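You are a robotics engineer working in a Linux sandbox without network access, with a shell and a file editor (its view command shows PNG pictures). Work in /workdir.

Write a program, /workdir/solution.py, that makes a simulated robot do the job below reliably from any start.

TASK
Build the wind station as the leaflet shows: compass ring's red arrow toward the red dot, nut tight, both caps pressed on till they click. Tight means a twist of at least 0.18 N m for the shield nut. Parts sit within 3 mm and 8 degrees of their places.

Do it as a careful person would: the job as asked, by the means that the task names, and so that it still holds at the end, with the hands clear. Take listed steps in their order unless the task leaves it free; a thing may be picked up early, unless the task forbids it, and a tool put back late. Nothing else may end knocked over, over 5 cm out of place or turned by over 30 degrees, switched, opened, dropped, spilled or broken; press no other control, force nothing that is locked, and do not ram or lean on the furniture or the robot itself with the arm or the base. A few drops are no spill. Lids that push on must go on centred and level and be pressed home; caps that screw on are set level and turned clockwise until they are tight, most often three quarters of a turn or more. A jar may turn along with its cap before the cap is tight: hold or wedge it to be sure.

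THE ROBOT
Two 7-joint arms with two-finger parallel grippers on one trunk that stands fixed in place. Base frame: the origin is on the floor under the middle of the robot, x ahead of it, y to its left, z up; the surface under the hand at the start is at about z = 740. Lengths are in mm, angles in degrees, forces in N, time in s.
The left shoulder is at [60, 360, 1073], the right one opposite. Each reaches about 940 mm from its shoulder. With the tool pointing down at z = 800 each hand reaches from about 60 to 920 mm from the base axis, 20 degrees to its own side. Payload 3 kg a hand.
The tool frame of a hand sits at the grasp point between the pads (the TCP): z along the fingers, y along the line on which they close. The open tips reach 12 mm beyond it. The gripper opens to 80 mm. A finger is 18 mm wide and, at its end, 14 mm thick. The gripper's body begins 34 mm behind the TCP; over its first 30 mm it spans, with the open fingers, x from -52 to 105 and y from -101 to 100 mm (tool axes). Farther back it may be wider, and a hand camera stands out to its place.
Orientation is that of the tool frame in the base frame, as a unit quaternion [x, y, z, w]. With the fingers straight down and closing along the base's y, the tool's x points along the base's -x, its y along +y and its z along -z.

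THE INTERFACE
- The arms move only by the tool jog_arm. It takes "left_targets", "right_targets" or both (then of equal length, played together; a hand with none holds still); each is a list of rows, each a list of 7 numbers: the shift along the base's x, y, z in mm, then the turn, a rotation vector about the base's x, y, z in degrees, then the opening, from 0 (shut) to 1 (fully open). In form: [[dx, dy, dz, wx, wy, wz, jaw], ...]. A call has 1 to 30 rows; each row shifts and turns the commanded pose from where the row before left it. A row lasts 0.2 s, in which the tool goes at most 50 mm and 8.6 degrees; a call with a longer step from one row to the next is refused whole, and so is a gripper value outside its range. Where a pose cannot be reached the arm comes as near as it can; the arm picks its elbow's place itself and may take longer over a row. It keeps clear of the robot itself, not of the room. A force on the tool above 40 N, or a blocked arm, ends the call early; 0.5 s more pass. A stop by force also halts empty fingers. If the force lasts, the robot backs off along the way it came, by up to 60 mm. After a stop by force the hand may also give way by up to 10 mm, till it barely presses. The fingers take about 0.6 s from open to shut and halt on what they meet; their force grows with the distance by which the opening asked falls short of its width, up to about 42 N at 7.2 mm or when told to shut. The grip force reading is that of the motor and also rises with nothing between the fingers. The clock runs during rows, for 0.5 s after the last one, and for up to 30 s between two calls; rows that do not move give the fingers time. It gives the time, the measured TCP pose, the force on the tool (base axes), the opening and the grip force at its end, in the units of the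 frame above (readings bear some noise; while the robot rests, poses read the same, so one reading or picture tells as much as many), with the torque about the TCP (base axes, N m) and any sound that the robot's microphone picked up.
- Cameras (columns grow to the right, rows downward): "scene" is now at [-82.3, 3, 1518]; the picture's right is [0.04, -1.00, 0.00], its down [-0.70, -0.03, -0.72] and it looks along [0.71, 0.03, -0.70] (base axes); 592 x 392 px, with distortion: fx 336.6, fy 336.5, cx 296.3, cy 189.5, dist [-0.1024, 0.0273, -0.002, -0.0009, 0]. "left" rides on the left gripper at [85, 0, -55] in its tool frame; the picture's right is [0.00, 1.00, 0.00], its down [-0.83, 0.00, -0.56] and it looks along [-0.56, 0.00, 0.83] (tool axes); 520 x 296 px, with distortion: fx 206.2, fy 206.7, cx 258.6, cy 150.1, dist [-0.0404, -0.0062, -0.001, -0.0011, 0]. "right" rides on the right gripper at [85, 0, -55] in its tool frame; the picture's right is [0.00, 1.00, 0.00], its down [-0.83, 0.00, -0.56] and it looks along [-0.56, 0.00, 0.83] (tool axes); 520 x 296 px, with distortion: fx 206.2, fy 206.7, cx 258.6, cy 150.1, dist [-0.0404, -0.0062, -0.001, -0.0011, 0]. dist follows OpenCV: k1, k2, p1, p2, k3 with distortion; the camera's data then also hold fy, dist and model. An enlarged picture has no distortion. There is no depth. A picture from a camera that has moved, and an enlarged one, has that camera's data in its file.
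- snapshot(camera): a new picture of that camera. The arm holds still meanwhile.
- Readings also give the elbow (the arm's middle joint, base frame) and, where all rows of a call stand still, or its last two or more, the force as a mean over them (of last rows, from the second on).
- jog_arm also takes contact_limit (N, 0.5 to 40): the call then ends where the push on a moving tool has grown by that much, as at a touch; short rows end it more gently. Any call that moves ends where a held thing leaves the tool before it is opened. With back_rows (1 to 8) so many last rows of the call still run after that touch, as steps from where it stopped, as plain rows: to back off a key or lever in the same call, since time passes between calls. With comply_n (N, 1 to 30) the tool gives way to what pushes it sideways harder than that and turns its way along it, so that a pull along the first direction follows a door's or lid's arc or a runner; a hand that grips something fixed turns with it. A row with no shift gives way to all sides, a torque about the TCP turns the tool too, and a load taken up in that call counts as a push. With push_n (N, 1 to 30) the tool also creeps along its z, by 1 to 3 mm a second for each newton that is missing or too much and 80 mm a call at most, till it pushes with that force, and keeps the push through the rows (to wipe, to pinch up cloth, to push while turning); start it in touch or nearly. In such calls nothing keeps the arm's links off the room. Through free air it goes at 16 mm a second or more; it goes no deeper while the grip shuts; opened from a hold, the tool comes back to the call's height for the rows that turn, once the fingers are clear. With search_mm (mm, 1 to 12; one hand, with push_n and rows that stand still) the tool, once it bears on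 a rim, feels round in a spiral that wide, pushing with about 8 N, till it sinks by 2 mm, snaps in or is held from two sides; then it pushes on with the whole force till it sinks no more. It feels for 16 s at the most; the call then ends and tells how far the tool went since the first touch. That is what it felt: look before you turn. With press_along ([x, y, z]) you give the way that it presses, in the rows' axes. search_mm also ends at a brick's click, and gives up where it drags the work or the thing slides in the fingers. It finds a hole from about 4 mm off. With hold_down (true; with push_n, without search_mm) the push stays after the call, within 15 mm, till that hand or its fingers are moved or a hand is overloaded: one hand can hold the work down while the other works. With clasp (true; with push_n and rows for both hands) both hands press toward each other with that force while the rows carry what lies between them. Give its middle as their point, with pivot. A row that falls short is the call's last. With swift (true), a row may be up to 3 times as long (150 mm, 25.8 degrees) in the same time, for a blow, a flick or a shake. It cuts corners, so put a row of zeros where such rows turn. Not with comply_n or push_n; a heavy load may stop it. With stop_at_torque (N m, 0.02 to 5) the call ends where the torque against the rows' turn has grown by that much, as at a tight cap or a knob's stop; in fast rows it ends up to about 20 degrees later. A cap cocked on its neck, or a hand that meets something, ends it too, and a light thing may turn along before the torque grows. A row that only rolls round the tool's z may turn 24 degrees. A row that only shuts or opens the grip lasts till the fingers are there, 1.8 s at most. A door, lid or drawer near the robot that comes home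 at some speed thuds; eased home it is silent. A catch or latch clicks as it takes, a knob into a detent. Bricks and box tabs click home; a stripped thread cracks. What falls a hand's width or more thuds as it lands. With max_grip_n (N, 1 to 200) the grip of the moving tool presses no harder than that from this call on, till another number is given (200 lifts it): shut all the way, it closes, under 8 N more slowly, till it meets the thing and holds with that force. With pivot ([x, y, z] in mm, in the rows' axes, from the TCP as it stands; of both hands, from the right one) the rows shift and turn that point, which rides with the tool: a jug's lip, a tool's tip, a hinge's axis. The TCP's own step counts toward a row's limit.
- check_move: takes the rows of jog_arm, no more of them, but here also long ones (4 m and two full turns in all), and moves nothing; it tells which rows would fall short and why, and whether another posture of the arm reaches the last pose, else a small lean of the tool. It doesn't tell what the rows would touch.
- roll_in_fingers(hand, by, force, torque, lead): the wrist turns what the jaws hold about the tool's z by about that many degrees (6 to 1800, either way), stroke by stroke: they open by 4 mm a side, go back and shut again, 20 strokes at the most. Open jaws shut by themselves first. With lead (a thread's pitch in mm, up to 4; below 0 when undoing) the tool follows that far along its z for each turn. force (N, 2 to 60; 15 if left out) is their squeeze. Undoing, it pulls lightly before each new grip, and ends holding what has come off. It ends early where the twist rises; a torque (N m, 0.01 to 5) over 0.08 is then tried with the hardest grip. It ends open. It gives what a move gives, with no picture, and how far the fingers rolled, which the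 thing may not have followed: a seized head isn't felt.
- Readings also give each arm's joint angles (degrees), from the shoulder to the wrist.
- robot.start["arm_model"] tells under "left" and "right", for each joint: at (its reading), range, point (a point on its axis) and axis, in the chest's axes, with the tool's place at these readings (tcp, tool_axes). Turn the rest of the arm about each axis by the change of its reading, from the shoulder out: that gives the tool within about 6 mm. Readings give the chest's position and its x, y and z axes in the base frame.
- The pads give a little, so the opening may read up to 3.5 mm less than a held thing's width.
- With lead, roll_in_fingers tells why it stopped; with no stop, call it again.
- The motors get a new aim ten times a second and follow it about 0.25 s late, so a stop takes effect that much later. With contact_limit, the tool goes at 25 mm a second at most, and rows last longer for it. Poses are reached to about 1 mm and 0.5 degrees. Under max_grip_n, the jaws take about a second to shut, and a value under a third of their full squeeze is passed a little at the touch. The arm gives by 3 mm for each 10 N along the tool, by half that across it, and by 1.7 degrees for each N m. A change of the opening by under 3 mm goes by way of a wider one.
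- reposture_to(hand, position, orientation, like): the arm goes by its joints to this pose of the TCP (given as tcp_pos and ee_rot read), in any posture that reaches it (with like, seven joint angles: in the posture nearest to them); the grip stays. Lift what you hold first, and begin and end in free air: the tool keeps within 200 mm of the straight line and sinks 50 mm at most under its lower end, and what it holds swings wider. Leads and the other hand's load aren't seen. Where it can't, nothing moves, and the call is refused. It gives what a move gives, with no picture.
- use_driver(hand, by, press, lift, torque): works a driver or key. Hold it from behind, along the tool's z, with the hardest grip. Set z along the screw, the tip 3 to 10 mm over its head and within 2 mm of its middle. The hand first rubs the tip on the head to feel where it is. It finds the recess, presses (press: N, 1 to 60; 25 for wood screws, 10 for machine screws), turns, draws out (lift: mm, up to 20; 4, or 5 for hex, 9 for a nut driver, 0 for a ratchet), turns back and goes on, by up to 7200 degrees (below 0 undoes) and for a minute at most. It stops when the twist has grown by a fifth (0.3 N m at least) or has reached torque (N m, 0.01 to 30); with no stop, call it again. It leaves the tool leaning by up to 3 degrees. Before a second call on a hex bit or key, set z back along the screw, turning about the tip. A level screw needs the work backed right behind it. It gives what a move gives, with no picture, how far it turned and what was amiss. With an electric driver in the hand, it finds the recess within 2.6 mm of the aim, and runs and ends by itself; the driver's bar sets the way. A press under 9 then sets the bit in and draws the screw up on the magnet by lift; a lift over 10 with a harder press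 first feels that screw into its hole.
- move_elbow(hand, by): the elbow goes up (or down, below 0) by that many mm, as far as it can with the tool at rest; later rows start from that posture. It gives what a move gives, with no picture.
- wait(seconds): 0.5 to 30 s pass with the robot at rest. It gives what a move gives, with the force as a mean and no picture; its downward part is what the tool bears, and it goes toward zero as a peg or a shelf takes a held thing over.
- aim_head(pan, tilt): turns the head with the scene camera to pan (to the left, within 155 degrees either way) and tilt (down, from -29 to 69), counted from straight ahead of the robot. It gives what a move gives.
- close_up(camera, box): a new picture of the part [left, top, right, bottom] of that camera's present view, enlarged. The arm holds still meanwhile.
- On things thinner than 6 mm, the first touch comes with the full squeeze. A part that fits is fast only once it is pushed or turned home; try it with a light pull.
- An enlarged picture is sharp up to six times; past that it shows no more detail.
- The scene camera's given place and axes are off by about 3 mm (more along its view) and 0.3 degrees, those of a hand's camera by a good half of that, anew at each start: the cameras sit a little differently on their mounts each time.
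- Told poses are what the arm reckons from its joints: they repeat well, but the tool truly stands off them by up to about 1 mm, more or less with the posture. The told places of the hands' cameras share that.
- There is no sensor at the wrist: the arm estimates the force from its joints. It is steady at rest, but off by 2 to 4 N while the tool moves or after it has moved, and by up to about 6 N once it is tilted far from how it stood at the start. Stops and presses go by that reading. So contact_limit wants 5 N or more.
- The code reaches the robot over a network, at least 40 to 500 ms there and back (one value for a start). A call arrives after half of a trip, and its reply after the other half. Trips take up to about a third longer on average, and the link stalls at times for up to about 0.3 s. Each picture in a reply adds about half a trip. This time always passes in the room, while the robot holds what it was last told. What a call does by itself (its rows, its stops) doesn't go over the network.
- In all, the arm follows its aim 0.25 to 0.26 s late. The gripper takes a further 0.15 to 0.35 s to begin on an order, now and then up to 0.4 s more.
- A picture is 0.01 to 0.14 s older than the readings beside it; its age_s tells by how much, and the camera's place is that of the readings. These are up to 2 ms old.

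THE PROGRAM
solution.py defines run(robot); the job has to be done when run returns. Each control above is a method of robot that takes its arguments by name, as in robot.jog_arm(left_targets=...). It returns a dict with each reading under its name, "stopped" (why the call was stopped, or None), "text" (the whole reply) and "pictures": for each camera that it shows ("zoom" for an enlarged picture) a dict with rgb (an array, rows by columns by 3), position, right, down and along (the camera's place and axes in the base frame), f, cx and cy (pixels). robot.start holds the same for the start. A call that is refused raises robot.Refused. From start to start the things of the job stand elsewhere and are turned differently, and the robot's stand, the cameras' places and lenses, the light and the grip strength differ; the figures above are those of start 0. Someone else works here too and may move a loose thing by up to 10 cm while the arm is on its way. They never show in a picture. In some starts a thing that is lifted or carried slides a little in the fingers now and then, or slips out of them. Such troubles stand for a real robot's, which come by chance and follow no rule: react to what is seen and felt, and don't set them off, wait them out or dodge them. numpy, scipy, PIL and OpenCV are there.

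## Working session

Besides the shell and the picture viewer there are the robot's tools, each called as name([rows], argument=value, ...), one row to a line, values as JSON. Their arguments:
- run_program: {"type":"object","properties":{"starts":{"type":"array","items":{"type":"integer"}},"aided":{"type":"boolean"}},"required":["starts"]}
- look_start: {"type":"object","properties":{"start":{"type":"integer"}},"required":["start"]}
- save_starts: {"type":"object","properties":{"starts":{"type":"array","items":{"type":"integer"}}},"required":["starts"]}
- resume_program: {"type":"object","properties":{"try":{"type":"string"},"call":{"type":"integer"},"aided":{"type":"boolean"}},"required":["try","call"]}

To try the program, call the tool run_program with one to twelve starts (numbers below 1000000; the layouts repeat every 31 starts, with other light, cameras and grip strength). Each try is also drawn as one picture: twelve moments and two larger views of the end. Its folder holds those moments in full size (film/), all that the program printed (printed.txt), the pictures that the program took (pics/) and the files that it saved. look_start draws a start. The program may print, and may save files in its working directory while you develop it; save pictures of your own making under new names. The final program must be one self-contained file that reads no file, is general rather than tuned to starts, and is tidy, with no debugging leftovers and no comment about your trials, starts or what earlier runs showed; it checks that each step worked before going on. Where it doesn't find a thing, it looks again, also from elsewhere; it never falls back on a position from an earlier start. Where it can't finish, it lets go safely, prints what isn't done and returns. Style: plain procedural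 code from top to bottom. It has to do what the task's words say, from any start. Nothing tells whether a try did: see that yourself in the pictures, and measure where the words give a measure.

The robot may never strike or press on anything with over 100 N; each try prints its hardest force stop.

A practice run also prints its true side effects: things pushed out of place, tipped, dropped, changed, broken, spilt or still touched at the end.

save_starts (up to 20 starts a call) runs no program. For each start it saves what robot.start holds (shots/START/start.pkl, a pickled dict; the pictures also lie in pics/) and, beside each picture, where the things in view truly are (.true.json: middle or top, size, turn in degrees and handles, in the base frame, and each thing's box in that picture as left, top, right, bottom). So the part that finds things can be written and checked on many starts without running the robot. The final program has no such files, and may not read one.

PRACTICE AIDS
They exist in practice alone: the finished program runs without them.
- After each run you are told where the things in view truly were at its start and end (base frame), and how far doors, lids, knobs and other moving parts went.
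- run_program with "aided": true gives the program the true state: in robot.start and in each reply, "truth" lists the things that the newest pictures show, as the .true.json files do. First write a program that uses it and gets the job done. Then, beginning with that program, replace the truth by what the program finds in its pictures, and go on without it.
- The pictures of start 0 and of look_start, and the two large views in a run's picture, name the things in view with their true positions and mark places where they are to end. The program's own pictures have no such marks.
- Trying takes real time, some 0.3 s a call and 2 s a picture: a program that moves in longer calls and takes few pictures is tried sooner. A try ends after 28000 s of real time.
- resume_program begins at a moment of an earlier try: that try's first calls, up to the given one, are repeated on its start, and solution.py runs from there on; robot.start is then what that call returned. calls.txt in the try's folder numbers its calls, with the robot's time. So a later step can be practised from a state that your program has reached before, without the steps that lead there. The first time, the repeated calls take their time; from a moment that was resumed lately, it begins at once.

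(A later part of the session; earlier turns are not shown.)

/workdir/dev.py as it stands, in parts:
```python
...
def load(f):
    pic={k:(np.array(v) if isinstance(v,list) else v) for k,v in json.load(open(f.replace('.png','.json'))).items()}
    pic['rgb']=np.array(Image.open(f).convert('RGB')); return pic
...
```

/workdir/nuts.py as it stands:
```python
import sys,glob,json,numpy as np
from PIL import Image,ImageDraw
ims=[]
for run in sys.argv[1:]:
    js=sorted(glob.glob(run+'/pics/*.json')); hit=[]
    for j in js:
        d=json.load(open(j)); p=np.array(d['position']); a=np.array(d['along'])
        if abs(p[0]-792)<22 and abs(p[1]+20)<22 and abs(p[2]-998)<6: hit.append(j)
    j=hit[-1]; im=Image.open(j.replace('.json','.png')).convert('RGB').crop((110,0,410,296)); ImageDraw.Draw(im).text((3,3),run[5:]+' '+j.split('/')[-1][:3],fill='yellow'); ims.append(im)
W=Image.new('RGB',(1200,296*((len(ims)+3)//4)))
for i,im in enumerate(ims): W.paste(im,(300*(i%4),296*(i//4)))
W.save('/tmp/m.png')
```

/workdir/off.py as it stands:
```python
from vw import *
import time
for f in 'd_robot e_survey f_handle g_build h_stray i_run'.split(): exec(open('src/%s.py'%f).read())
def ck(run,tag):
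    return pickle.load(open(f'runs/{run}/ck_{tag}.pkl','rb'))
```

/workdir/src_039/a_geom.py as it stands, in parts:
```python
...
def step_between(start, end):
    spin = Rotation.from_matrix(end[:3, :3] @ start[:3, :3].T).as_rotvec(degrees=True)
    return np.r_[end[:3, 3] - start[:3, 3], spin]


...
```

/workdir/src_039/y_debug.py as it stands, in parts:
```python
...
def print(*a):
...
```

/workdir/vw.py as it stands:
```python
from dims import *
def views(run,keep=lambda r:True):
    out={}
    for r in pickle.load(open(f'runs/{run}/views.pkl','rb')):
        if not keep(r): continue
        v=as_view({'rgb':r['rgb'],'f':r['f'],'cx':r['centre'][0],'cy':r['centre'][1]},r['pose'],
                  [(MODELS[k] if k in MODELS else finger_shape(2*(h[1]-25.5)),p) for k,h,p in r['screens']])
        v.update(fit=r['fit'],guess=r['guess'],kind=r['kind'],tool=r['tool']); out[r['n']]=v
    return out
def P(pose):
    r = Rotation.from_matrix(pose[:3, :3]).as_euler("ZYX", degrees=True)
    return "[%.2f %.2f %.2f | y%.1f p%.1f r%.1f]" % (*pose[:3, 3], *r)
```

View /tmp/nuts39.png

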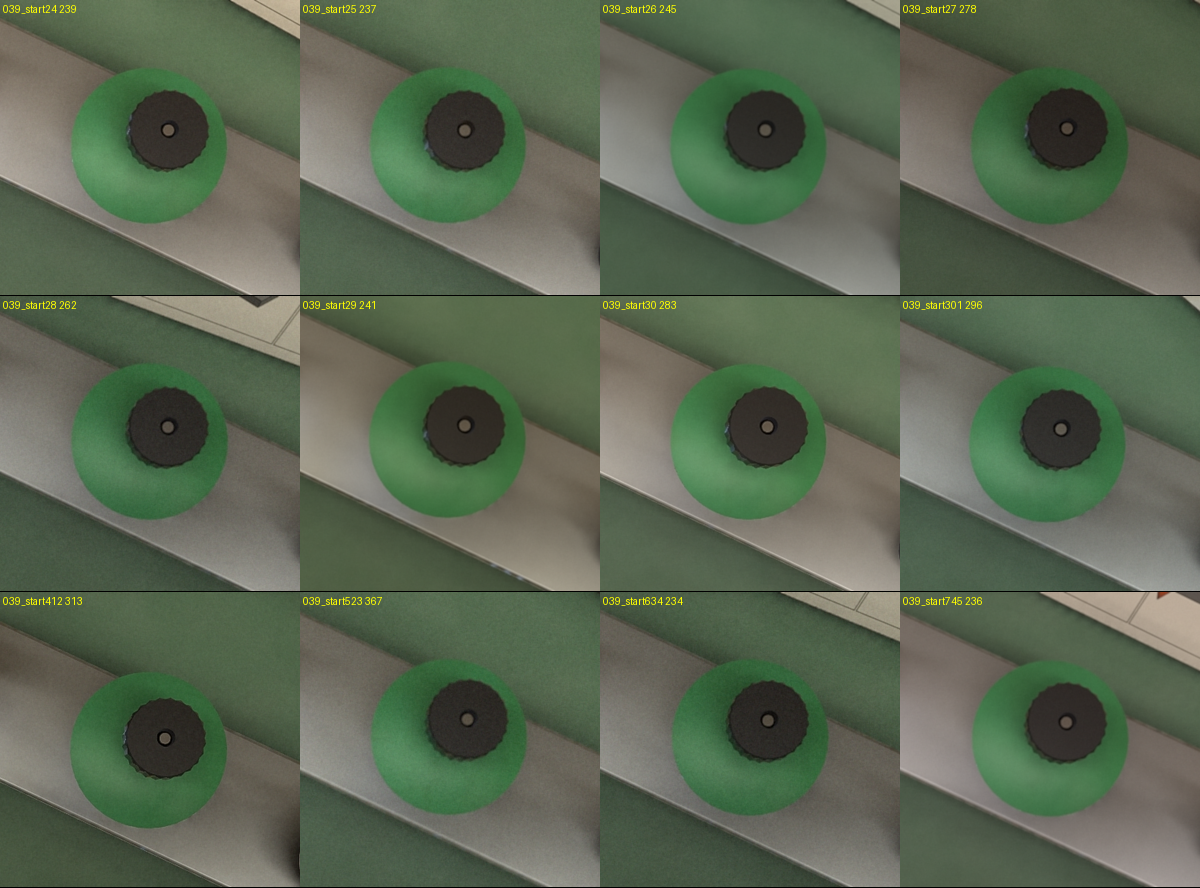

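View /workdir/runs/039_start634/film.png

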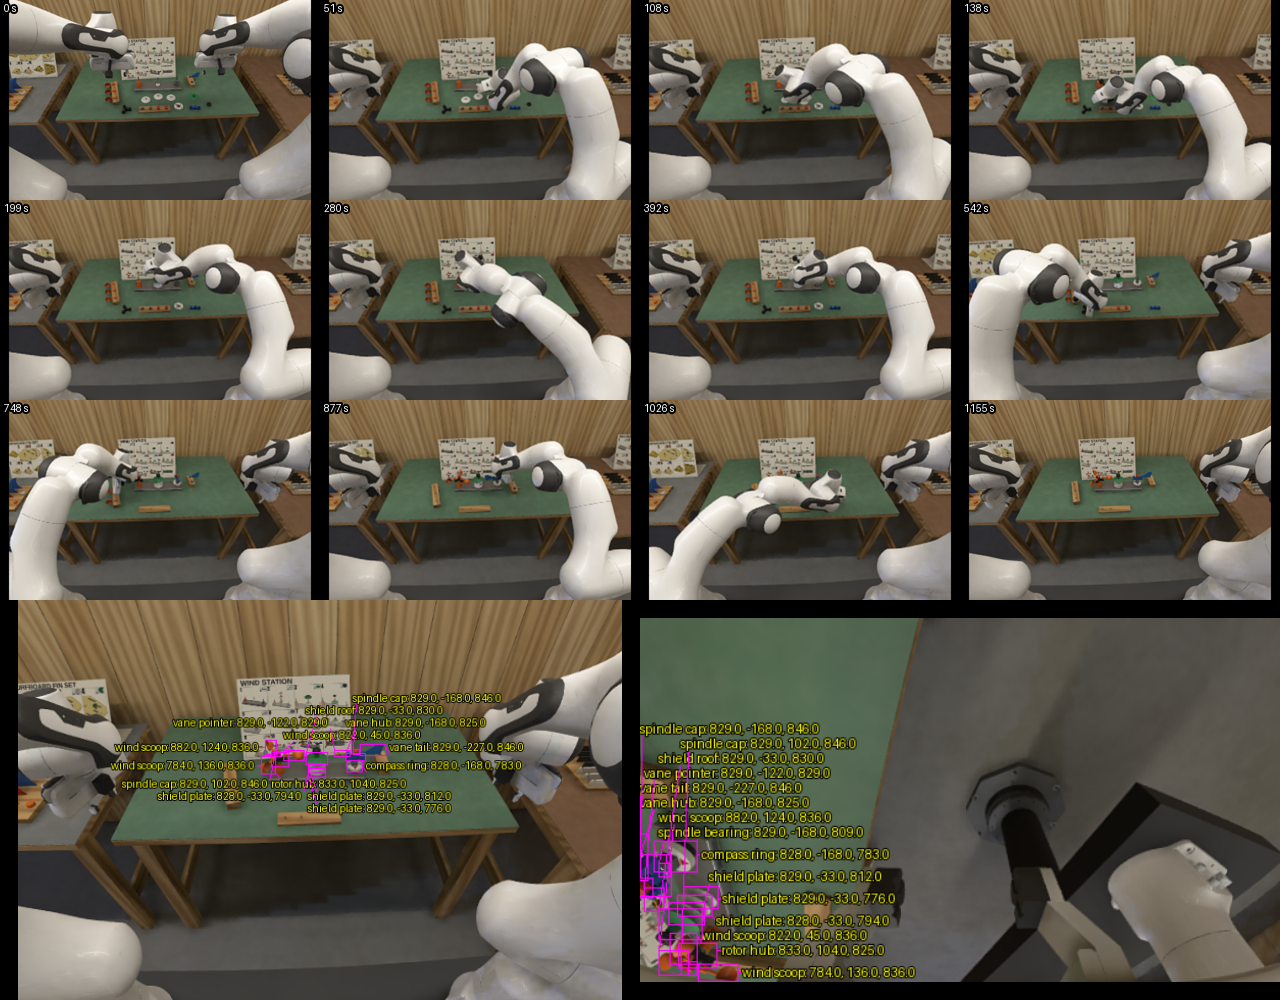

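run_program(starts=[1023,2048,3104,4035,5028,6021,7014,8008,9032,10025,11023,12017])

```text
start 1023: the program ran to its end; ended at 1050 s after 492 calls; force stops 0; side effects: none; picture: runs/040_start1023/film.png
truly, at the start (base frame, mm): spindle bearing middle [636.0, 63.0, 753.0], turned -98.0 degrees; spindle bearing middle [629.0, 14.0, 753.0], turned -98.0 degrees; rotor hub middle [624.0, 155.0, 752.0], turned -76.0 degrees; wind scoop middle [709.0, 313.0, 775.0], turned 102.0 degrees; wind scoop middle [782.0, 328.0, 775.0], turned 102.0 degrees; wind scoop middle [855.0, 344.0, 775.0], turned 102.0 degrees; compass ring middle [627.0, -185.0, 745.0], turned -45.0 degrees; vane hub middle [658.0, -304.0, 752.0], turned -79.0 degrees; vane tail middle [962.0, -305.0, 785.0], turned -106.0 degrees; vane pointer middle [907.0, -277.0, 768.0], turned -106.0 degrees; shield plate middle [717.0, 106.0, 751.0], turned -82.0 degrees; shield plate middle [731.0, -36.0, 751.0], turned -78.0 degrees; shield plate middle [730.0, -131.0, 751.0], turned -103.0 degrees; shield roof middle [824.0, -305.0, 751.0], turned -104.0 degrees; spindle cap middle [621.0, -35.0, 758.0], turned -98.0 degrees; spindle cap middle [614.0, -85.0, 758.0], turned -98.0 degrees
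truly, at the end (base frame, mm): spindle bearing middle [829.0, 102.0, 809.0], turned -100.0 degrees; spindle bearing middle [829.0, -168.0, 809.0], turned -136.0 degrees; rotor hub middle [826.0, 104.0, 825.0], turned 150.0 degrees; wind scoop middle [882.0, 125.0, 836.0], turned 30.0 degrees; wind scoop middle [784.0, 136.0, 836.0], turned 150.0 degrees; wind scoop middle [823.0, 45.0, 836.0], turned -90.0 degrees; compass ring middle [829.0, -167.0, 783.0], turned 90.0 degrees; vane hub middle [829.0, -168.0, 825.0], turned -91.0 degrees; vane tail middle [829.0, -226.0, 846.0], turned -91.0 degrees; vane pointer middle [830.0, -122.0, 829.0], turned 89.0 degrees; shield plate middle [829.0, -33.0, 812.0], turned -98.0 degrees; shield plate middle [829.0, -33.0, 794.0], turned -79.0 degrees; shield plate middle [829.0, -33.0, 776.0], turned -97.0 degrees; shield roof middle [830.0, -33.0, 830.0], turned -94.0 degrees; spindle cap middle [830.0, 102.0, 846.0], turned -84.0 degrees; spindle cap middle [829.0, -168.0, 846.0], turned -39.0 degrees
Trouble with the roof: a move of the right hand was stopped in row 11 (right hand): the held thing left the tool; the commanded pose is now the measured one
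The nut is tight: it stands fast under 0.36 N m.
A cap has clicked home.
A cap has clicked home.
The wind station is built.

start 2048: the program ran to its end; ended at 1131 s after 537 calls; force stops 0; side effects: none; picture: runs/040_start2048/film.png
truly, at the start (base frame, mm): spindle bearing middle [622.0, 71.0, 753.0], turned -84.0 degrees; spindle bearing middle [628.0, 21.0, 753.0], turned -84.0 degrees; rotor hub middle [673.0, 157.0, 752.0], turned -75.0 degrees; wind scoop middle [637.0, 278.0, 775.0], turned 105.0 degrees; wind scoop middle [709.0, 298.0, 775.0], turned 105.0 degrees; wind scoop middle [781.0, 318.0, 775.0], turned 105.0 degrees; compass ring middle [638.0, -157.0, 745.0], turned -82.0 degrees; vane hub middle [619.0, -336.0, 752.0], turned -120.0 degrees; vane tail middle [962.0, -384.0, 785.0], turned -93.0 degrees; vane pointer middle [903.0, -369.0, 768.0], turned -93.0 degrees; shield plate middle [725.0, 48.0, 751.0], turned -92.0 degrees; shield plate middle [730.0, -39.0, 751.0], turned -95.0 degrees; shield plate middle [733.0, -174.0, 751.0], turned -85.0 degrees; shield roof middle [807.0, -294.0, 751.0], turned -89.0 degrees; spindle cap middle [633.0, -29.0, 758.0], turned -84.0 degrees; spindle cap middle [638.0, -78.0, 758.0], turned -84.0 degrees
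truly, at the end (base frame, mm): spindle bearing middle [826.0, 98.0, 809.0], turned -79.0 degrees; spindle bearing middle [825.0, -171.0, 809.0], turned -31.0 degrees; rotor hub middle [830.0, 101.0, 825.0], turned 31.0 degrees; wind scoop middle [878.0, 122.0, 836.0], turned 31.0 degrees; wind scoop middle [779.0, 131.0, 836.0], turned 151.0 degrees; wind scoop middle [820.0, 41.0, 836.0], turned -89.0 degrees; compass ring middle [825.0, -171.0, 783.0], turned 90.0 degrees; vane hub middle [825.0, -172.0, 825.0], turned -89.0 degrees; vane tail middle [826.0, -230.0, 846.0], turned -89.0 degrees; vane pointer middle [824.0, -125.0, 829.0], turned 91.0 degrees; shield plate middle [825.0, -36.0, 812.0], turned -107.0 degrees; shield plate middle [825.0, -36.0, 794.0], turned -95.0 degrees; shield plate middle [825.0, -36.0, 776.0], turned -68.0 degrees; shield roof middle [825.0, -36.0, 830.0], turned -71.0 degrees; spindle cap middle [826.0, 98.0, 846.0], turned -69.0 degrees; spindle cap middle [825.0, -172.0, 846.0], turned -54.0 degrees
Trouble with the first plate: the shield plate is not where it was
The nut is tight: it stands fast under 0.42 N m.
Trouble with the rotor hub: a move of the left hand was stopped in row 11 (left hand): the held thing left the tool; the commanded pose is now the measured one
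A cap has clicked home.
A cap has clicked home.
The wind station is built.

start 3104: the program ran to its end; ended at 1138 s after 505 calls; force stops 0; side effects: none; picture: runs/040_start3104/film.png
truly, at the start (base frame, mm): spindle bearing middle [628.0, 37.0, 753.0], turned -94.0 degrees; spindle bearing middle [625.0, -13.0, 753.0], turned -94.0 degrees; rotor hub middle [728.0, 159.0, 752.0], turned -104.0 degrees; wind scoop middle [721.0, 298.0, 775.0], turned 80.0 degrees; wind scoop middle [795.0, 285.0, 775.0], turned 80.0 degrees; wind scoop middle [869.0, 271.0, 775.0], turned 80.0 degrees; compass ring middle [643.0, -198.0, 745.0], turned -52.0 degrees; vane hub middle [578.0, -220.0, 752.0], turned -88.0 degrees; vane tail middle [924.0, -387.0, 785.0], turned -79.0 degrees; vane pointer middle [862.0, -386.0, 768.0], turned -79.0 degrees; shield plate middle [710.0, 50.0, 751.0], turned -92.0 degrees; shield plate middle [734.0, -47.0, 751.0], turned -91.0 degrees; shield plate middle [725.0, -125.0, 751.0], turned -90.0 degrees; shield roof middle [732.0, -300.0, 751.0], turned -68.0 degrees; spindle cap middle [622.0, -63.0, 758.0], turned -94.0 degrees; spindle cap middle [619.0, -113.0, 758.0], turned -94.0 degrees
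truly, at the end (base frame, mm): spindle bearing middle [832.0, 104.0, 809.0], turned -74.0 degrees; spindle bearing middle [829.0, -166.0, 809.0], turned -44.0 degrees; rotor hub middle [832.0, 99.0, 825.0], turned -89.0 degrees; wind scoop middle [884.0, 127.0, 836.0], turned 31.0 degrees; wind scoop middle [785.0, 137.0, 836.0], turned 151.0 degrees; wind scoop middle [826.0, 47.0, 836.0], turned -89.0 degrees; compass ring middle [829.0, -166.0, 783.0], turned 89.0 degrees; vane hub middle [830.0, -166.0, 825.0], turned -91.0 degrees; vane tail middle [829.0, -225.0, 846.0], turned -91.0 degrees; vane pointer middle [831.0, -120.0, 829.0], turned 89.0 degrees; shield plate middle [831.0, -31.0, 812.0], turned -108.0 degrees; shield plate middle [831.0, -31.0, 794.0], turned -92.0 degrees; shield plate middle [831.0, -31.0, 776.0], turned -89.0 degrees; shield roof middle [831.0, -31.0, 830.0], turned -55.0 degrees; spindle cap middle [832.0, 104.0, 846.0], turned -79.0 degrees; spindle cap middle [829.0, -166.0, 846.0], turned -49.0 degrees
Trouble with the first plate: the shield plate is not where it was
The nut is tight: it stands fast under 0.47 N m.
A cap has clicked home.
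A cap has clicked home.
The wind station is built.

start 4035: the program ran to its end; ended at 1039 s after 504 calls; force stops 0; side effects: none; picture: runs/040_start4035/film.png
truly, at the start (base frame, mm): spindle bearing middle [602.0, 63.0, 753.0], turned -87.0 degrees; spindle bearing middle [605.0, 13.0, 753.0], turned -87.0 degrees; rotor hub middle [634.0, 148.0, 752.0], turned -108.0 degrees; wind scoop middle [755.0, 371.0, 775.0], turned 61.0 degrees; wind scoop middle [820.0, 334.0, 775.0], turned 61.0 degrees; wind scoop middle [886.0, 298.0, 775.0], turned 61.0 degrees; compass ring middle [634.0, -175.0, 745.0], turned -58.0 degrees; vane hub middle [647.0, -318.0, 752.0], turned -73.0 degrees; vane tail middle [923.0, -357.0, 785.0], turned -53.0 degrees; vane pointer middle [868.0, -383.0, 768.0], turned -53.0 degrees; shield plate middle [725.0, 113.0, 751.0], turned -85.0 degrees; shield plate middle [716.0, -13.0, 751.0], turned -109.0 degrees; shield plate middle [727.0, -158.0, 751.0], turned -89.0 degrees; shield roof middle [759.0, -272.0, 751.0], turned -65.0 degrees; spindle cap middle [607.0, -37.0, 758.0], turned -87.0 degrees; spindle cap middle [609.0, -87.0, 758.0], turned -87.0 degrees
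truly, at the end (base frame, mm): spindle bearing middle [829.0, 100.0, 809.0], turned -79.0 degrees; spindle bearing middle [827.0, -169.0, 809.0], turned -126.0 degrees; rotor hub middle [829.0, 96.0, 825.0], turned -92.0 degrees; wind scoop middle [882.0, 122.0, 836.0], turned 28.0 degrees; wind scoop middle [821.0, 44.0, 836.0], turned -92.0 degrees; wind scoop middle [784.0, 135.0, 836.0], turned 148.0 degrees; compass ring middle [827.0, -169.0, 783.0], turned 89.0 degrees; vane hub middle [827.0, -169.0, 825.0], turned -90.0 degrees; vane tail middle [828.0, -228.0, 846.0], turned -90.0 degrees; vane pointer middle [827.0, -123.0, 829.0], turned 90.0 degrees; shield plate middle [828.0, -34.0, 812.0], turned -100.0 degrees; shield plate middle [828.0, -34.0, 794.0], turned -125.0 degrees; shield plate middle [828.0, -34.0, 776.0], turned -90.0 degrees; shield roof middle [828.0, -34.0, 830.0], turned -50.0 degrees; spindle cap middle [829.0, 101.0, 846.0], turned -73.0 degrees; spindle cap middle [827.0, -169.0, 846.0], turned -43.0 degrees
The nut is tight: it stands fast under 0.58 N m.
A cap has clicked home.
A cap has clicked home.
The wind station is built.

start 5028: the program ran to its end; ended at 974 s after 495 calls; force stops 0; side effects: none; picture: runs/040_start5028/film.png
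truly, at the start (base frame, mm): spindle bearing middle [628.0, 76.0, 753.0], turned -87.0 degrees; spindle bearing middle [630.0, 27.0, 753.0], turned -87.0 degrees; rotor hub middle [709.0, 172.0, 752.0], turned -91.0 degrees; wind scoop middle [683.0, 363.0, 775.0], turned 56.0 degrees; wind scoop middle [745.0, 320.0, 775.0], turned 56.0 degrees; wind scoop middle [806.0, 278.0, 775.0], turned 56.0 degrees; compass ring middle [647.0, -209.0, 745.0], turned -85.0 degrees; vane hub middle [601.0, -323.0, 752.0], turned -60.0 degrees; vane tail middle [916.0, -288.0, 785.0], turned -80.0 degrees; vane pointer middle [855.0, -286.0, 768.0], turned -80.0 degrees; shield plate middle [713.0, 69.0, 751.0], turned -82.0 degrees; shield plate middle [710.0, -46.0, 751.0], turned -87.0 degrees; shield plate middle [724.0, -148.0, 751.0], turned -86.0 degrees; shield roof middle [757.0, -257.0, 751.0], turned -88.0 degrees; spindle cap middle [633.0, -23.0, 758.0], turned -87.0 degrees; spindle cap middle [635.0, -73.0, 758.0], turned -87.0 degrees
truly, at the end (base frame, mm): spindle bearing middle [830.0, 104.0, 809.0], turned -88.0 degrees; spindle bearing middle [830.0, -167.0, 809.0], turned -122.0 degrees; rotor hub middle [834.0, 105.0, 825.0], turned 29.0 degrees; wind scoop middle [883.0, 125.0, 836.0], turned 29.0 degrees; wind scoop middle [785.0, 138.0, 836.0], turned 149.0 degrees; wind scoop middle [822.0, 47.0, 836.0], turned -91.0 degrees; compass ring middle [829.0, -167.0, 783.0], turned 90.0 degrees; vane hub middle [830.0, -167.0, 825.0], turned -91.0 degrees; vane tail middle [830.0, -225.0, 846.0], turned -91.0 degrees; vane pointer middle [831.0, -120.0, 829.0], turned 89.0 degrees; shield plate middle [830.0, -32.0, 812.0], turned -97.0 degrees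; shield plate middle [830.0, -32.0, 794.0], turned -88.0 degrees; shield plate middle [830.0, -31.0, 776.0], turned -88.0 degrees; shield roof middle [830.0, -32.0, 830.0], turned -74.0 degrees; spindle cap middle [830.0, 103.0, 846.0], turned -72.0 degrees; spindle cap middle [830.0, -167.0, 846.0], turned -43.0 degrees
Trouble with the first plate: the shield plate is not where it was
The nut is tight: it stands fast under 0.57 N m.
A cap has clicked home.
A cap has clicked home.
The wind station is built.

start 6021: the program ran to its end; ended at 1152 s after 471 calls; force stops 0; side effects: none; picture: runs/040_start6021/film.png
truly, at the start (base frame, mm): spindle bearing middle [645.0, 46.0, 753.0], turned -96.0 degrees; spindle bearing middle [640.0, -4.0, 753.0], turned -96.0 degrees; rotor hub middle [666.0, 172.0, 752.0], turned -94.0 degrees; wind scoop middle [793.0, 305.0, 775.0], turned 118.0 degrees; wind scoop middle [859.0, 340.0, 775.0], turned 118.0 degrees; wind scoop middle [926.0, 375.0, 775.0], turned 118.0 degrees; compass ring middle [628.0, -197.0, 745.0], turned -66.0 degrees; vane hub middle [623.0, -286.0, 752.0], turned -59.0 degrees; vane tail middle [895.0, -319.0, 785.0], turned -92.0 degrees; vane pointer middle [836.0, -304.0, 768.0], turned -92.0 degrees; shield plate middle [727.0, 91.0, 751.0], turned -96.0 degrees; shield plate middle [728.0, -20.0, 751.0], turned -93.0 degrees; shield plate middle [721.0, -162.0, 751.0], turned -94.0 degrees; shield roof middle [746.0, -285.0, 751.0], turned -90.0 degrees; spindle cap middle [635.0, -53.0, 758.0], turned -96.0 degrees; spindle cap middle [630.0, -103.0, 758.0], turned -96.0 degrees
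truly, at the end (base frame, mm): spindle bearing middle [831.0, 102.0, 809.0], turned -83.0 degrees; spindle bearing middle [830.0, -168.0, 809.0], turned -44.0 degrees; rotor hub middle [836.0, 105.0, 825.0], turned 31.0 degrees; wind scoop middle [883.0, 126.0, 836.0], turned 31.0 degrees; wind scoop middle [785.0, 135.0, 836.0], turned 151.0 degrees; wind scoop middle [826.0, 45.0, 836.0], turned -89.0 degrees; compass ring middle [830.0, -167.0, 783.0], turned 89.0 degrees; vane hub middle [831.0, -168.0, 825.0], turned -90.0 degrees; vane tail middle [831.0, -226.0, 846.0], turned -90.0 degrees; vane pointer middle [831.0, -121.0, 829.0], turned 90.0 degrees; shield plate middle [831.0, -33.0, 812.0], turned -112.0 degrees; shield plate middle [831.0, -33.0, 794.0], turned -93.0 degrees; shield plate middle [831.0, -33.0, 776.0], turned -94.0 degrees; shield roof middle [831.0, -33.0, 830.0], turned -76.0 degrees; spindle cap middle [831.0, 102.0, 846.0], turned -81.0 degrees; spindle cap middle [830.0, -168.0, 846.0], turned -81.0 degrees
The nut is tight: it stands fast under 0.45 N m.
A cap has clicked home.
A cap has clicked home.
The wind station is built.

start 7014: the program ran to its end; ended at 1075 s after 521 calls; force stops 0; side effects: none; picture: runs/040_start7014/film.png
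truly, at the start (base frame, mm): spindle bearing middle [621.0, 38.0, 753.0], turned -86.0 degrees; spindle bearing middle [624.0, -12.0, 753.0], turned -86.0 degrees; rotor hub middle [631.0, 122.0, 752.0], turned -99.0 degrees; wind scoop middle [771.0, 311.0, 775.0], turned 102.0 degrees; wind scoop middle [845.0, 327.0, 775.0], turned 102.0 degrees; wind scoop middle [918.0, 343.0, 775.0], turned 102.0 degrees; compass ring middle [622.0, -198.0, 745.0], turned -39.0 degrees; vane hub middle [623.0, -300.0, 752.0], turned -99.0 degrees; vane tail middle [867.0, -387.0, 785.0], turned -67.0 degrees; vane pointer middle [808.0, -400.0, 768.0], turned -67.0 degrees; shield plate middle [732.0, 101.0, 751.0], turned -79.0 degrees; shield plate middle [717.0, -28.0, 751.0], turned -110.0 degrees; shield plate middle [708.0, -128.0, 751.0], turned -92.0 degrees; shield roof middle [724.0, -253.0, 751.0], turned -101.0 degrees; spindle cap middle [627.0, -62.0, 758.0], turned -86.0 degrees; spindle cap middle [630.0, -112.0, 758.0], turned -86.0 degrees
truly, at the end (base frame, mm): spindle bearing middle [830.0, 103.0, 809.0], turned -71.0 degrees; spindle bearing middle [829.0, -168.0, 809.0], turned -31.0 degrees; rotor hub middle [834.0, 105.0, 825.0], turned 28.0 degrees; wind scoop middle [882.0, 123.0, 836.0], turned 28.0 degrees; wind scoop middle [785.0, 138.0, 836.0], turned 148.0 degrees; wind scoop middle [821.0, 46.0, 836.0], turned -92.0 degrees; compass ring middle [829.0, -167.0, 783.0], turned 90.0 degrees; vane hub middle [829.0, -168.0, 825.0], turned -88.0 degrees; vane tail middle [831.0, -226.0, 846.0], turned -88.0 degrees; vane pointer middle [828.0, -121.0, 829.0], turned 92.0 degrees; shield plate middle [830.0, -32.0, 812.0], turned -95.0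 degrees; shield plate middle [830.0, -33.0, 794.0], turned -110.0 degrees; shield plate middle [830.0, -33.0, 776.0], turned -93.0 degrees; shield roof middle [829.0, -32.0, 830.0], turned -87.0 degrees; spindle cap middle [830.0, 103.0, 846.0], turned -71.0 degrees; spindle cap middle [829.0, -167.0, 846.0], turned -41.0 degrees
The nut is tight: it stands fast under 0.41 N m.
Trouble with the rotor hub: a move of the left hand was stopped in row 11 (left hand): the held thing left the tool; the commanded pose is now the measured one
A cap has clicked home.
A cap has clicked home.
The wind station is built.

start 8008: the program ran to its end; ended at 945 s after 450 calls; force stops 0; side effects: none; picture: runs/040_start8008/film.png
truly, at the start (base frame, mm): spindle bearing middle [646.0, 78.0, 753.0], turned -100.0 degrees; spindle bearing middle [636.0, 29.0, 753.0], turned -100.0 degrees; rotor hub middle [738.0, 189.0, 752.0], turned -98.0 degrees; wind scoop middle [714.0, 324.0, 775.0], turned 100.0 degrees; wind scoop middle [788.0, 337.0, 775.0], turned 100.0 degrees; wind scoop middle [862.0, 350.0, 775.0], turned 100.0 degrees; compass ring middle [614.0, -169.0, 745.0], turned -43.0 degrees; vane hub middle [653.0, -311.0, 752.0], turned -73.0 degrees; vane tail middle [883.0, -327.0, 785.0], turned -89.0 degrees; vane pointer middle [823.0, -316.0, 768.0], turned -90.0 degrees; shield plate middle [726.0, 108.0, 751.0], turned -89.0 degrees; shield plate middle [722.0, -46.0, 751.0], turned -87.0 degrees; shield plate middle [717.0, -174.0, 751.0], turned -88.0 degrees; shield roof middle [736.0, -284.0, 751.0], turned -78.0 degrees; spindle cap middle [627.0, -20.0, 758.0], turned -100.0 degrees; spindle cap middle [618.0, -69.0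, 758.0], turned -100.0 degrees
truly, at the end (base frame, mm): spindle bearing middle [830.0, 102.0, 809.0], turned -90.0 degrees; spindle bearing middle [829.0, -168.0, 809.0], turned -121.0 degrees; rotor hub middle [834.0, 104.0, 825.0], turned 30.0 degrees; wind scoop middle [882.0, 124.0, 836.0], turned 30.0 degrees; wind scoop middle [784.0, 136.0, 836.0], turned 150.0 degrees; wind scoop middle [823.0, 45.0, 836.0], turned -90.0 degrees; compass ring middle [829.0, -168.0, 783.0], turned 90.0 degrees; vane hub middle [830.0, -168.0, 825.0], turned -90.0 degrees; vane tail middle [830.0, -226.0, 846.0], turned -90.0 degrees; vane pointer middle [830.0, -122.0, 829.0], turned 90.0 degrees; shield plate middle [830.0, -33.0, 812.0], turned -105.0 degrees; shield plate middle [830.0, -33.0, 794.0], turned -88.0 degrees; shield plate middle [830.0, -33.0, 776.0], turned -89.0 degrees; shield roof middle [830.0, -33.0, 830.0], turned -64.0 degrees; spindle cap middle [830.0, 102.0, 846.0], turned -85.0 degrees; spindle cap middle [829.0, -168.0, 846.0], turned -116.0 degrees
The nut is tight: it stands fast under 0.64 N m.
A cap has clicked home.
A cap has clicked home.
The wind station is built.

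start 9032: the program ran to its end; ended at 980 s after 475 calls; force stops 0; side effects: none; picture: runs/040_start9032/film.png
truly, at the start (base frame, mm): spindle bearing middle [618.0, 85.0, 753.0], turned -89.0 degrees; spindle bearing middle [619.0, 35.0, 753.0], turned -89.0 degrees; rotor hub middle [671.0, 155.0, 752.0], turned -91.0 degrees; wind scoop middle [675.0, 268.0, 775.0], turned 101.0 degrees; wind scoop middle [749.0, 283.0, 775.0], turned 101.0 degrees; wind scoop middle [822.0, 297.0, 775.0], turned 101.0 degrees; compass ring middle [616.0, -174.0, 745.0], turned -63.0 degrees; vane hub middle [665.0, -280.0, 752.0], turned -75.0 degrees; vane tail middle [843.0, -402.0, 785.0], turned -69.0 degrees; vane pointer middle [783.0, -413.0, 768.0], turned -69.0 degrees; shield plate middle [716.0, 66.0, 751.0], turned -96.0 degrees; shield plate middle [723.0, -23.0, 751.0], turned -87.0 degrees; shield plate middle [727.0, -132.0, 751.0], turned -107.0 degrees; shield roof middle [765.0, -258.0, 751.0], turned -87.0 degrees; spindle cap middle [620.0, -15.0, 758.0], turned -89.0 degrees; spindle cap middle [622.0, -65.0, 758.0], turned -89.0 degrees
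truly, at the end (base frame, mm): spindle bearing middle [836.0, 104.0, 809.0], turned -89.0 degrees; spindle bearing middle [835.0, -166.0, 809.0], turned -136.0 degrees; rotor hub middle [840.0, 106.0, 825.0], turned 29.0 degrees; wind scoop middle [889.0, 125.0, 836.0], turned 29.0 degrees; wind scoop middle [791.0, 139.0, 836.0], turned 149.0 degrees; wind scoop middle [828.0, 47.0, 836.0], turned -91.0 degrees; compass ring middle [835.0, -166.0, 783.0], turned 90.0 degrees; vane hub middle [835.0, -166.0, 825.0], turned -89.0 degrees; vane tail middle [837.0, -224.0, 846.0], turned -89.0 degrees; vane pointer middle [834.0, -120.0, 829.0], turned 90.0 degrees; shield plate middle [836.0, -31.0, 812.0], turned -112.0 degrees; shield plate middle [836.0, -31.0, 794.0], turned -91.0 degrees; shield plate middle [835.0, -31.0, 776.0], turned -104.0 degrees; shield roof middle [836.0, -31.0, 830.0], turned -69.0 degrees; spindle cap middle [836.0, 104.0, 846.0], turned -74.0 degrees; spindle cap middle [834.0, -166.0, 846.0], turned -51.0 degrees
The nut is tight: it stands fast under 0.48 N m.
A cap has clicked home.
A cap has clicked home.
The wind station is built.

start 10025: the program ran to its end; ended at 996 s after 515 calls; force stops 0; side effects: none; picture: runs/040_start10025/film.png
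truly, at the start (base frame, mm): spindle bearing middle [649.0, 73.0, 753.0], turned -101.0 degrees; spindle bearing middle [639.0, 24.0, 753.0], turned -101.0 degrees; rotor hub middle [734.0, 225.0, 752.0], turned -73.0 degrees; wind scoop middle [823.0, 234.0, 775.0], turned 123.0 degrees; wind scoop middle [886.0, 274.0, 775.0], turned 123.0 degrees; wind scoop middle [949.0, 315.0, 775.0], turned 123.0 degrees; compass ring middle [635.0, -178.0, 745.0], turned -53.0 degrees; vane hub middle [614.0, -305.0, 752.0], turned -94.0 degrees; vane tail middle [820.0, -394.0, 785.0], turned -97.0 degrees; vane pointer middle [762.0, -374.0, 768.0], turned -97.0 degrees; shield plate middle [729.0, 72.0, 751.0], turned -89.0 degrees; shield plate middle [727.0, -41.0, 751.0], turned -93.0 degrees; shield plate middle [725.0, -153.0, 751.0], turned -93.0 degrees; shield roof middle [682.0, -281.0, 751.0], turned -98.0 degrees; spindle cap middle [629.0, -25.0, 758.0], turned -101.0 degrees; spindle cap middle [619.0, -74.0, 758.0], turned -101.0 degrees
truly, at the end (base frame, mm): spindle bearing middle [828.0, 101.0, 809.0], turned -104.0 degrees; spindle bearing middle [827.0, -169.0, 809.0], turned -126.0 degrees; rotor hub middle [833.0, 103.0, 825.0], turned 30.0 degrees; wind scoop middle [822.0, 44.0, 836.0], turned -90.0 degrees; wind scoop middle [881.0, 124.0, 836.0], turned 30.0 degrees; wind scoop middle [783.0, 135.0, 836.0], turned 150.0 degrees; compass ring middle [828.0, -169.0, 783.0], turned 89.0 degrees; vane hub middle [828.0, -169.0, 825.0], turned -91.0 degrees; vane tail middle [827.0, -228.0, 846.0], turned -91.0 degrees; vane pointer middle [829.0, -123.0, 829.0], turned 89.0 degrees; shield plate middle [827.0, -34.0, 812.0], turned -104.0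 degrees; shield plate middle [828.0, -34.0, 794.0], turned -93.0 degrees; shield plate middle [828.0, -34.0, 776.0], turned -93.0 degrees; shield roof middle [828.0, -34.0, 830.0], turned -83.0 degrees; spindle cap middle [828.0, 101.0, 846.0], turned -87.0 degrees; spindle cap middle [827.0, -169.0, 846.0], turned -118.0 degrees
Trouble with the first plate: the shield plate is not where it was
The nut is tight: it stands fast under 0.95 N m.
A cap has clicked home.
A cap has clicked home.
The wind station is built.

start 11023: the program ran to its end; ended at 961 s after 457 calls; force stops 0; side effects: none; picture: runs/040_start11023/film.png
truly, at the start (base frame, mm): spindle bearing middle [642.0, 56.0, 753.0], turned -86.0 degrees; spindle bearing middle [645.0, 6.0, 753.0], turned -86.0 degrees; rotor hub middle [673.0, 207.0, 752.0], turned -83.0 degrees; wind scoop middle [793.0, 229.0, 775.0], turned 119.0 degrees; wind scoop middle [858.0, 266.0, 775.0], turned 119.0 degrees; wind scoop middle [924.0, 303.0, 775.0], turned 119.0 degrees; compass ring middle [638.0, -180.0, 745.0], turned -55.0 degrees; vane hub middle [661.0, -290.0, 752.0], turned -92.0 degrees; vane tail middle [888.0, -324.0, 785.0], turned -61.0 degrees; vane pointer middle [830.0, -343.0, 768.0], turned -61.0 degrees; shield plate middle [726.0, 56.0, 751.0], turned -89.0 degrees; shield plate middle [723.0, -28.0, 751.0], turned -89.0 degrees; shield plate middle [728.0, -142.0, 751.0], turned -88.0 degrees; shield roof middle [735.0, -275.0, 751.0], turned -90.0 degrees; spindle cap middle [648.0, -44.0, 758.0], turned -86.0 degrees; spindle cap middle [652.0, -94.0, 758.0], turned -86.0 degrees
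truly, at the end (base frame, mm): spindle bearing middle [832.0, 100.0, 809.0], turned -67.0 degrees; spindle bearing middle [830.0, -170.0, 809.0], turned -34.0 degrees; rotor hub middle [828.0, 103.0, 825.0], turned 148.0 degrees; wind scoop middle [885.0, 122.0, 836.0], turned 28.0 degrees; wind scoop middle [787.0, 135.0, 836.0], turned 148.0 degrees; wind scoop middle [824.0, 44.0, 836.0], turned -92.0 degrees; compass ring middle [830.0, -170.0, 783.0], turned 90.0 degrees; vane hub middle [830.0, -170.0, 825.0], turned -90.0 degrees; vane tail middle [830.0, -228.0, 846.0], turned -90.0 degrees; vane pointer middle [830.0, -123.0, 829.0], turned 90.0 degrees; shield plate middle [831.0, -35.0, 812.0], turned -105.0 degrees; shield plate middle [831.0, -35.0, 794.0], turned -59.0 degrees; shield plate middle [831.0, -35.0, 776.0], turned -89.0 degrees; shield roof middle [831.0, -35.0, 830.0], turned -75.0 degrees; spindle cap middle [832.0, 101.0, 846.0], turned -71.0 degrees; spindle cap middle [830.0, -169.0, 846.0], turned -71.0 degrees
The nut is tight: it stands fast under 0.72 N m.
A cap has clicked home.
A cap has clicked home.
The wind station is built.

start 12017: the program ran to its end; ended at 1063 s after 448 calls; force stops 0; side effects: none; picture: runs/040_start12017/film.png
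truly, at the start (base frame, mm): spindle bearing middle [651.0, 67.0, 753.0], turned -98.0 degrees; spindle bearing middle [644.0, 17.0, 753.0], turned -98.0 degrees; rotor hub middle [631.0, 152.0, 752.0], turned -101.0 degrees; wind scoop middle [649.0, 268.0, 775.0], turned 118.0 degrees; wind scoop middle [716.0, 303.0, 775.0], turned 118.0 degrees; wind scoop middle [782.0, 338.0, 775.0], turned 118.0 degrees; compass ring middle [620.0, -180.0, 745.0], turned -56.0 degrees; vane hub middle [626.0, -311.0, 752.0], turned -81.0 degrees; vane tail middle [886.0, -304.0, 785.0], turned -87.0 degrees; vane pointer middle [826.0, -295.0, 768.0], turned -88.0 degrees; shield plate middle [726.0, 73.0, 751.0], turned -86.0 degrees; shield plate middle [725.0, -30.0, 751.0], turned -90.0 degrees; shield plate middle [725.0, -125.0, 751.0], turned -90.0 degrees; shield roof middle [700.0, -294.0, 751.0], turned -74.0 degrees; spindle cap middle [637.0, -32.0, 758.0], turned -98.0 degrees; spindle cap middle [629.0, -82.0, 758.0], turned -98.0 degrees
truly, at the end (base frame, mm): spindle bearing middle [831.0, 104.0, 809.0], turned -100.0 degrees; spindle bearing middle [830.0, -166.0, 809.0], turned -138.0 degrees; rotor hub middle [835.0, 106.0, 825.0], turned 33.0 degrees; wind scoop middle [882.0, 129.0, 836.0], turned 33.0 degrees; wind scoop middle [784.0, 135.0, 836.0], turned 153.0 degrees; wind scoop middle [827.0, 47.0, 836.0], turned -87.0 degrees; compass ring middle [830.0, -166.0, 783.0], turned 90.0 degrees; vane hub middle [830.0, -166.0, 825.0], turned -90.0 degrees; vane tail middle [831.0, -225.0, 846.0], turned -90.0 degrees; vane pointer middle [831.0, -120.0, 829.0], turned 90.0 degrees; shield plate middle [831.0, -31.0, 812.0], turned -101.0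 degrees; shield plate middle [831.0, -31.0, 794.0], turned -90.0 degrees; shield plate middle [831.0, -31.0, 776.0], turned -90.0 degrees; shield roof middle [831.0, -31.0, 830.0], turned -59.0 degrees; spindle cap middle [831.0, 104.0, 846.0], turned -84.0 degrees; spindle cap middle [830.0, -166.0, 846.0], turned -114.0 degrees
The nut is tight: it stands fast under 0.64 N m.
A cap has clicked home.
A cap has clicked home.
The wind station is built.
```

```bash
cd /workdir && python3 nuts.py runs/040_start* && cp /tmp/m.png /tmp/nuts40.png; cmp solution.py solution_039.py && echo same; grep -l "not where it was" runs/0{39,40}_*/printed.txt | wc -l; grep -l "left the tool" runs/0{39,40}_*/printed.txt | wc -l; grep -h "nut is tight" runs/0{39,40}_*/printed.txt | sort | sed -n '1p;$p'; grep -h "clicked" runs/0{39,40}_*/printed.txt | wc -l
```

```text
same
10
5
The nut is tight: it stands fast under 0.36 N m.
The nut is tight: it stands fast under 0.95 N m.
48
```

View /tmp/nuts40.png

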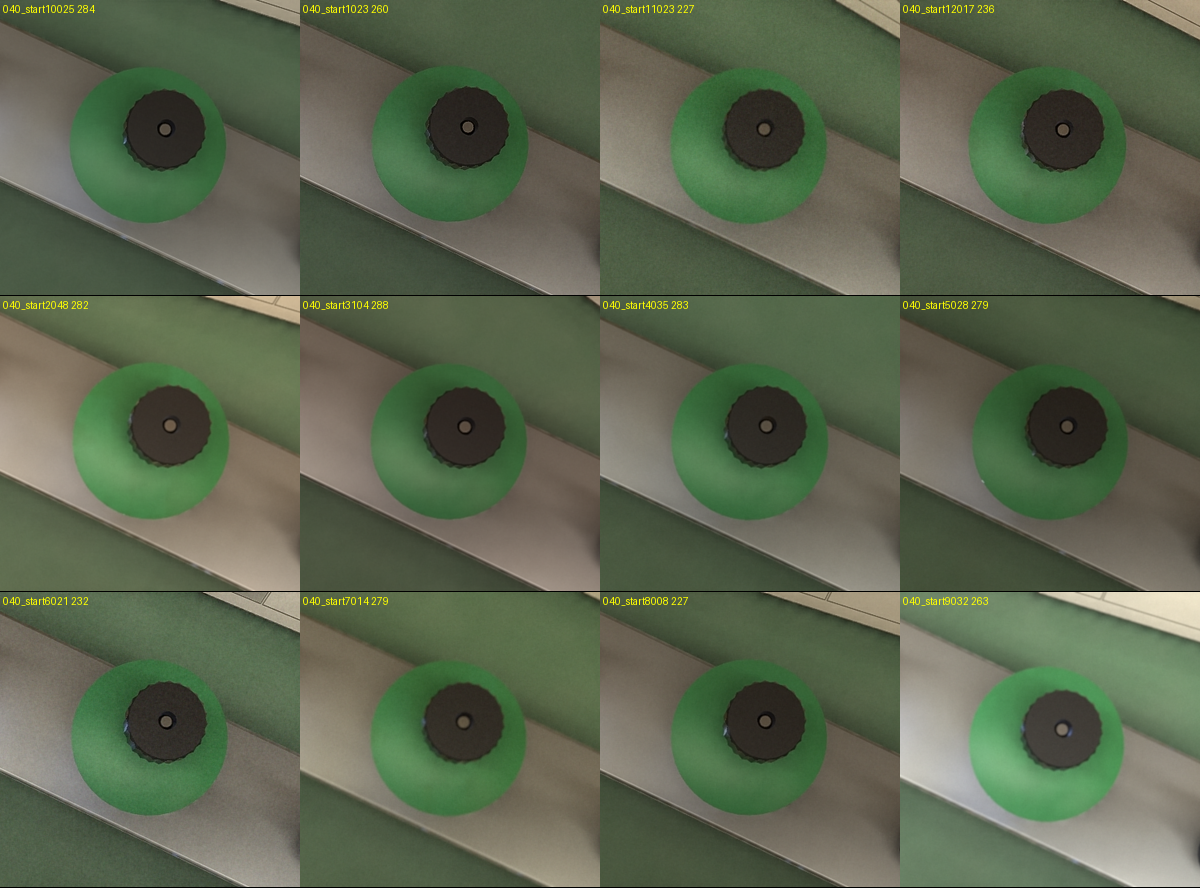

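```bash
cd /workdir && cat > bs.py <<'EOF'
from off import *
import glob, os
for d in sorted(glob.glob('runs/03[346]_start*')):
    run = os.path.basename(d); ps=[]
    for tag in ('04','09','10','17','26'):
        job = ck(run, tag); job = job.get('job', job); ps.append(job['beam']['pose'])
    print(run, np.round(ps[0][:2,3],1), ' | '.join('%5.1f %5.1f %5.1f' % tuple(step_between(a,b)[[0,1,5]]) for a,b in zip(ps,ps[1:])))
EOF
python3 bs.py; ls shots | head -3; python3 - <<'EOF'
import json,glob
f=sorted(glob.glob('/workdir/shots/*/pics/*scene*.true.json'))[0]
d=json.load(open(f)); print(json.dumps(d)[:700])
print({k for t in (d if isinstance(d,list) else d.get('things',[])) for k in t})
EOF
```

```text
033_start155 [829.9 -30. ]   0.2  -0.4  -0.0 |  -1.4  -3.2  -0.1 |   1.0   0.0  -0.0 |   0.0   0.0   0.0
033_start156 [829.4 -30. ]   0.4  -0.3  -0.0 |  -2.5  -3.5  -0.1 |   0.6   0.3   0.0 |   0.0   0.0   0.0
033_start157 [830.1 -29.5]   0.0  -0.1   0.0 |  -4.0  -5.9  -0.2 |   0.2  -0.5  -0.0 |   0.0   0.0   0.0
033_start158 [829.3 -30.2]   0.7  -0.0  -0.0 |  -0.6  -2.6  -0.3 |   1.0  -0.3  -0.0 |   0.0   0.0   0.0
033_start159 [829.5 -28.5]   0.3  -0.8  -0.1 |   0.8  -6.5  -0.3 |  -2.8  -1.5  -0.1 |   0.0   0.0   0.0
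033_start160 [829.6 -29.9]   0.2  -0.4   0.0 |  -0.1  -1.2  -0.1 |   1.0   1.1   0.0 |   0.0   0.0   0.0
033_start161 [829.5 -30.4]   0.0  -0.2   0.0 |  -0.7  -2.6  -0.2 |   0.4  -0.0   0.0 |   0.0   0.0   0.0
033_start162 [829.8 -30.2]   0.2  -0.1  -0.0 |  -0.1  -3.4  -0.2 |  -0.5   0.5  -0.0 |   0.0   0.0   0.0
033_start163 [828.9 -30.2]   1.0  -0.1   0.0 |  -1.6  -2.1  -0.1 |   1.5   0.7   0.0 |   0.0   0.0   0.0
033_start164 [829.8 -30.3]  -0.0  -0.2   0.0 |  -2.8  -4.9  -0.3 |  -0.1  -0.1   0.0 |   0.0   0.0   0.0
033_start165 [829.8 -29.7]   0.3  -0.6   0.0 |   1.2  -0.6  -0.2 |   0.5  -0.4  -0.0 |   0.0   0.0   0.0
033_start166 [830.6 -30.2]  -0.2  -0.4  -0.0 |   0.0  -3.4  -0.3 |  -0.8  -0.1  -0.0 |   0.0   0.0   0.0
034_start186 [830.1 -29.8]  -0.1  -0.2  -0.0 |  -0.1  -1.9  -0.2 |  -0.6  -1.1   0.0 |   0.0   0.0   0.0
034_start187 [830.4 -29.6]  -0.2  -0.3  -0.0 |  -0.3  -3.4  -0.2 |   0.2   0.3   0.0 |   0.0   0.0   0.0
034_start188 [829.9 -29.5]   0.1  -0.4  -0.0 |  -3.2  -6.7  -0.1 |   0.1  -0.9   0.0 |   0.0   0.0   0.0
034_start189 [828.8 -28.5]   0.2  -0.9   0.0 |  -0.6  -2.9  -0.3 |   1.1  -1.0   0.0 |   0.0   0.0   0.0
034_start190 [829.2 -30.6]   0.6  -0.1  -0.0 |  -0.6  -0.6  -0.0 |   1.1   0.5   0.0 |   0.0   0.0   0.0
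034_start191 [830.4 -30.3]   0.2   0.0   0.0 |   1.3  -2.1  -0.3 |   0.3  -0.0   0.0 |   0.0   0.0   0.0
034_start192 [829.5 -29.3]   0.1  -0.5   0.0 |   0.2  -1.5  -0.1 |   0.9  -1.3   0.0 |   0.0   0.0   0.0
034_start193 [830.4 -30.3]   0.2   0.4  -0.0 |  -5.5  -7.3  -0.1 |  -0.2  -0.7   0.0 |   0.0   0.0   0.0
034_start194 [830.8 -30.1]  -0.1  -0.2  -0.0 |  -8.1  -7.9   0.4 |  -0.6   0.9   0.0 |   0.0   0.0   0.0
034_start195 [829.9 -29.3]  -0.2  -0.4   0.0 |   0.7  -2.9  -0.2 |  -0.2   0.5  -0.2 |   0.0   0.0   0.0
034_start196 [829.4 -29.9]   0.3  -0.5  -0.0 |  -0.7  -3.0  -0.2 |   1.7   0.2  -0.0 |   0.0   0.0   0.0
034_start197 [829.2 -29.5]   0.5  -0.1   0.0 |  -2.9  -4.0  -0.1 |   1.0  -1.4  -0.0 |   0.0   0.0   0.0
036_start43 [829.2 -29.4]   0.3  -0.3   0.0 |  -1.2  -2.7  -0.1 |   0.5  -0.2  -0.0 |   1.8   0.6  -0.0
036_start44 [831.1 -29.9]  -0.3  -0.1   0.0 |   0.2  -0.9  -0.2 |  -0.1   0.3  -0.0 |   0.0   0.0   0.0
036_start45 [829.  -29.7]   0.6  -0.6  -0.0 |   0.2  -5.2  -0.9 |   0.9  -0.1   0.0 |   0.0   0.0   0.0
036_start46 [830.4 -30.4]  -0.1  -0.1  -0.0 |   0.1  -1.7  -0.1 |  -0.0  -0.2   0.0 |   0.0   0.0   0.0
036_start47 [830.4 -29.3]   0.2  -0.4  -0.0 |  -0.8   1.2  -0.1 |  -0.3  -1.5  -0.0 |   0.0   0.0   0.0
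036_start48 [830.  -29.8]   0.1  -0.5  -0.0 |  -1.1  -2.8  -0.2 |   0.2  -0.3   0.0 |   0.0   0.0   0.0
036_start49 [829.4 -30. ]   0.2  -0.3   0.0 |  -0.4  -2.6  -0.2 |   0.1   0.6  -0.0 |   0.0   0.0   0.0
036_start50 [829.9 -30.8]   0.3  -0.2  -0.0 |  -0.6  -1.3  -0.1 |   1.2   0.9   0.0 |   0.0   0.0   0.0
036_start51 [830.2 -30.1]  -0.0  -0.5   0.0 |  -1.6  -2.6  -0.1 |  -0.5  -0.2  -0.0 |   0.0   0.0   0.0
036_start52 [830.3 -30. ]  -0.3  -0.2   0.0 |  -1.8  -5.1  -0.4 |  -0.4  -0.2  -0.0 |   0.0   0.0   0.0
036_start53 [830.  -30.5]   0.0  -0.1   0.0 |  -1.0  -3.6  -0.2 |  -0.4   0.2  -0.0 |   0.0   0.0   0.0
036_start54 [830.4 -30.4]   0.0  -0.3   0.0 |   0.3  -0.8  -0.1 |  -0.3  -0.5   0.0 |   0.0   0.0   0.0
0
1
10
{"time_s": 0.0, "things": [{"name": "spindle bearing", "centre": [636.0, 63.0, 753.0], "size": [22.0, 21.0, 7.0], "yaw": -98.0, "tilt": 0, "foot_top_z": [750.0, 757.0], "box": [282, 200, 290, 206]}, {"name": "spindle bearing", "centre": [629.0, 14.0, 753.0], "size": [22.0, 21.0, 7.0], "yaw": -98.0, "tilt": 0, "foot_top_z": [750.0, 757.0], "box": [298, 202, 306, 209]}, {"name": "rotor hub", "centre": [624.0, 155.0, 752.0], "size": [58.0, 67.0, 24.0], "yaw": -76.0, "tilt": 0, "foot_top_z": [740.0, 764.0], "box": [246, 197, 267, 216]}, {"name": "wind scoop", "centre": [709.0, 313.0, 775.0], "size": [74.0, 26.0, 43.0], "yaw": 102.0, "tilt": 3, "foot_top_z": [751.0, 798.0], "box": [200, 177, 223,
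{'name', 'size', 'tilt', 'foot_top_z', 'centre', 'box', 'yaw'}
```

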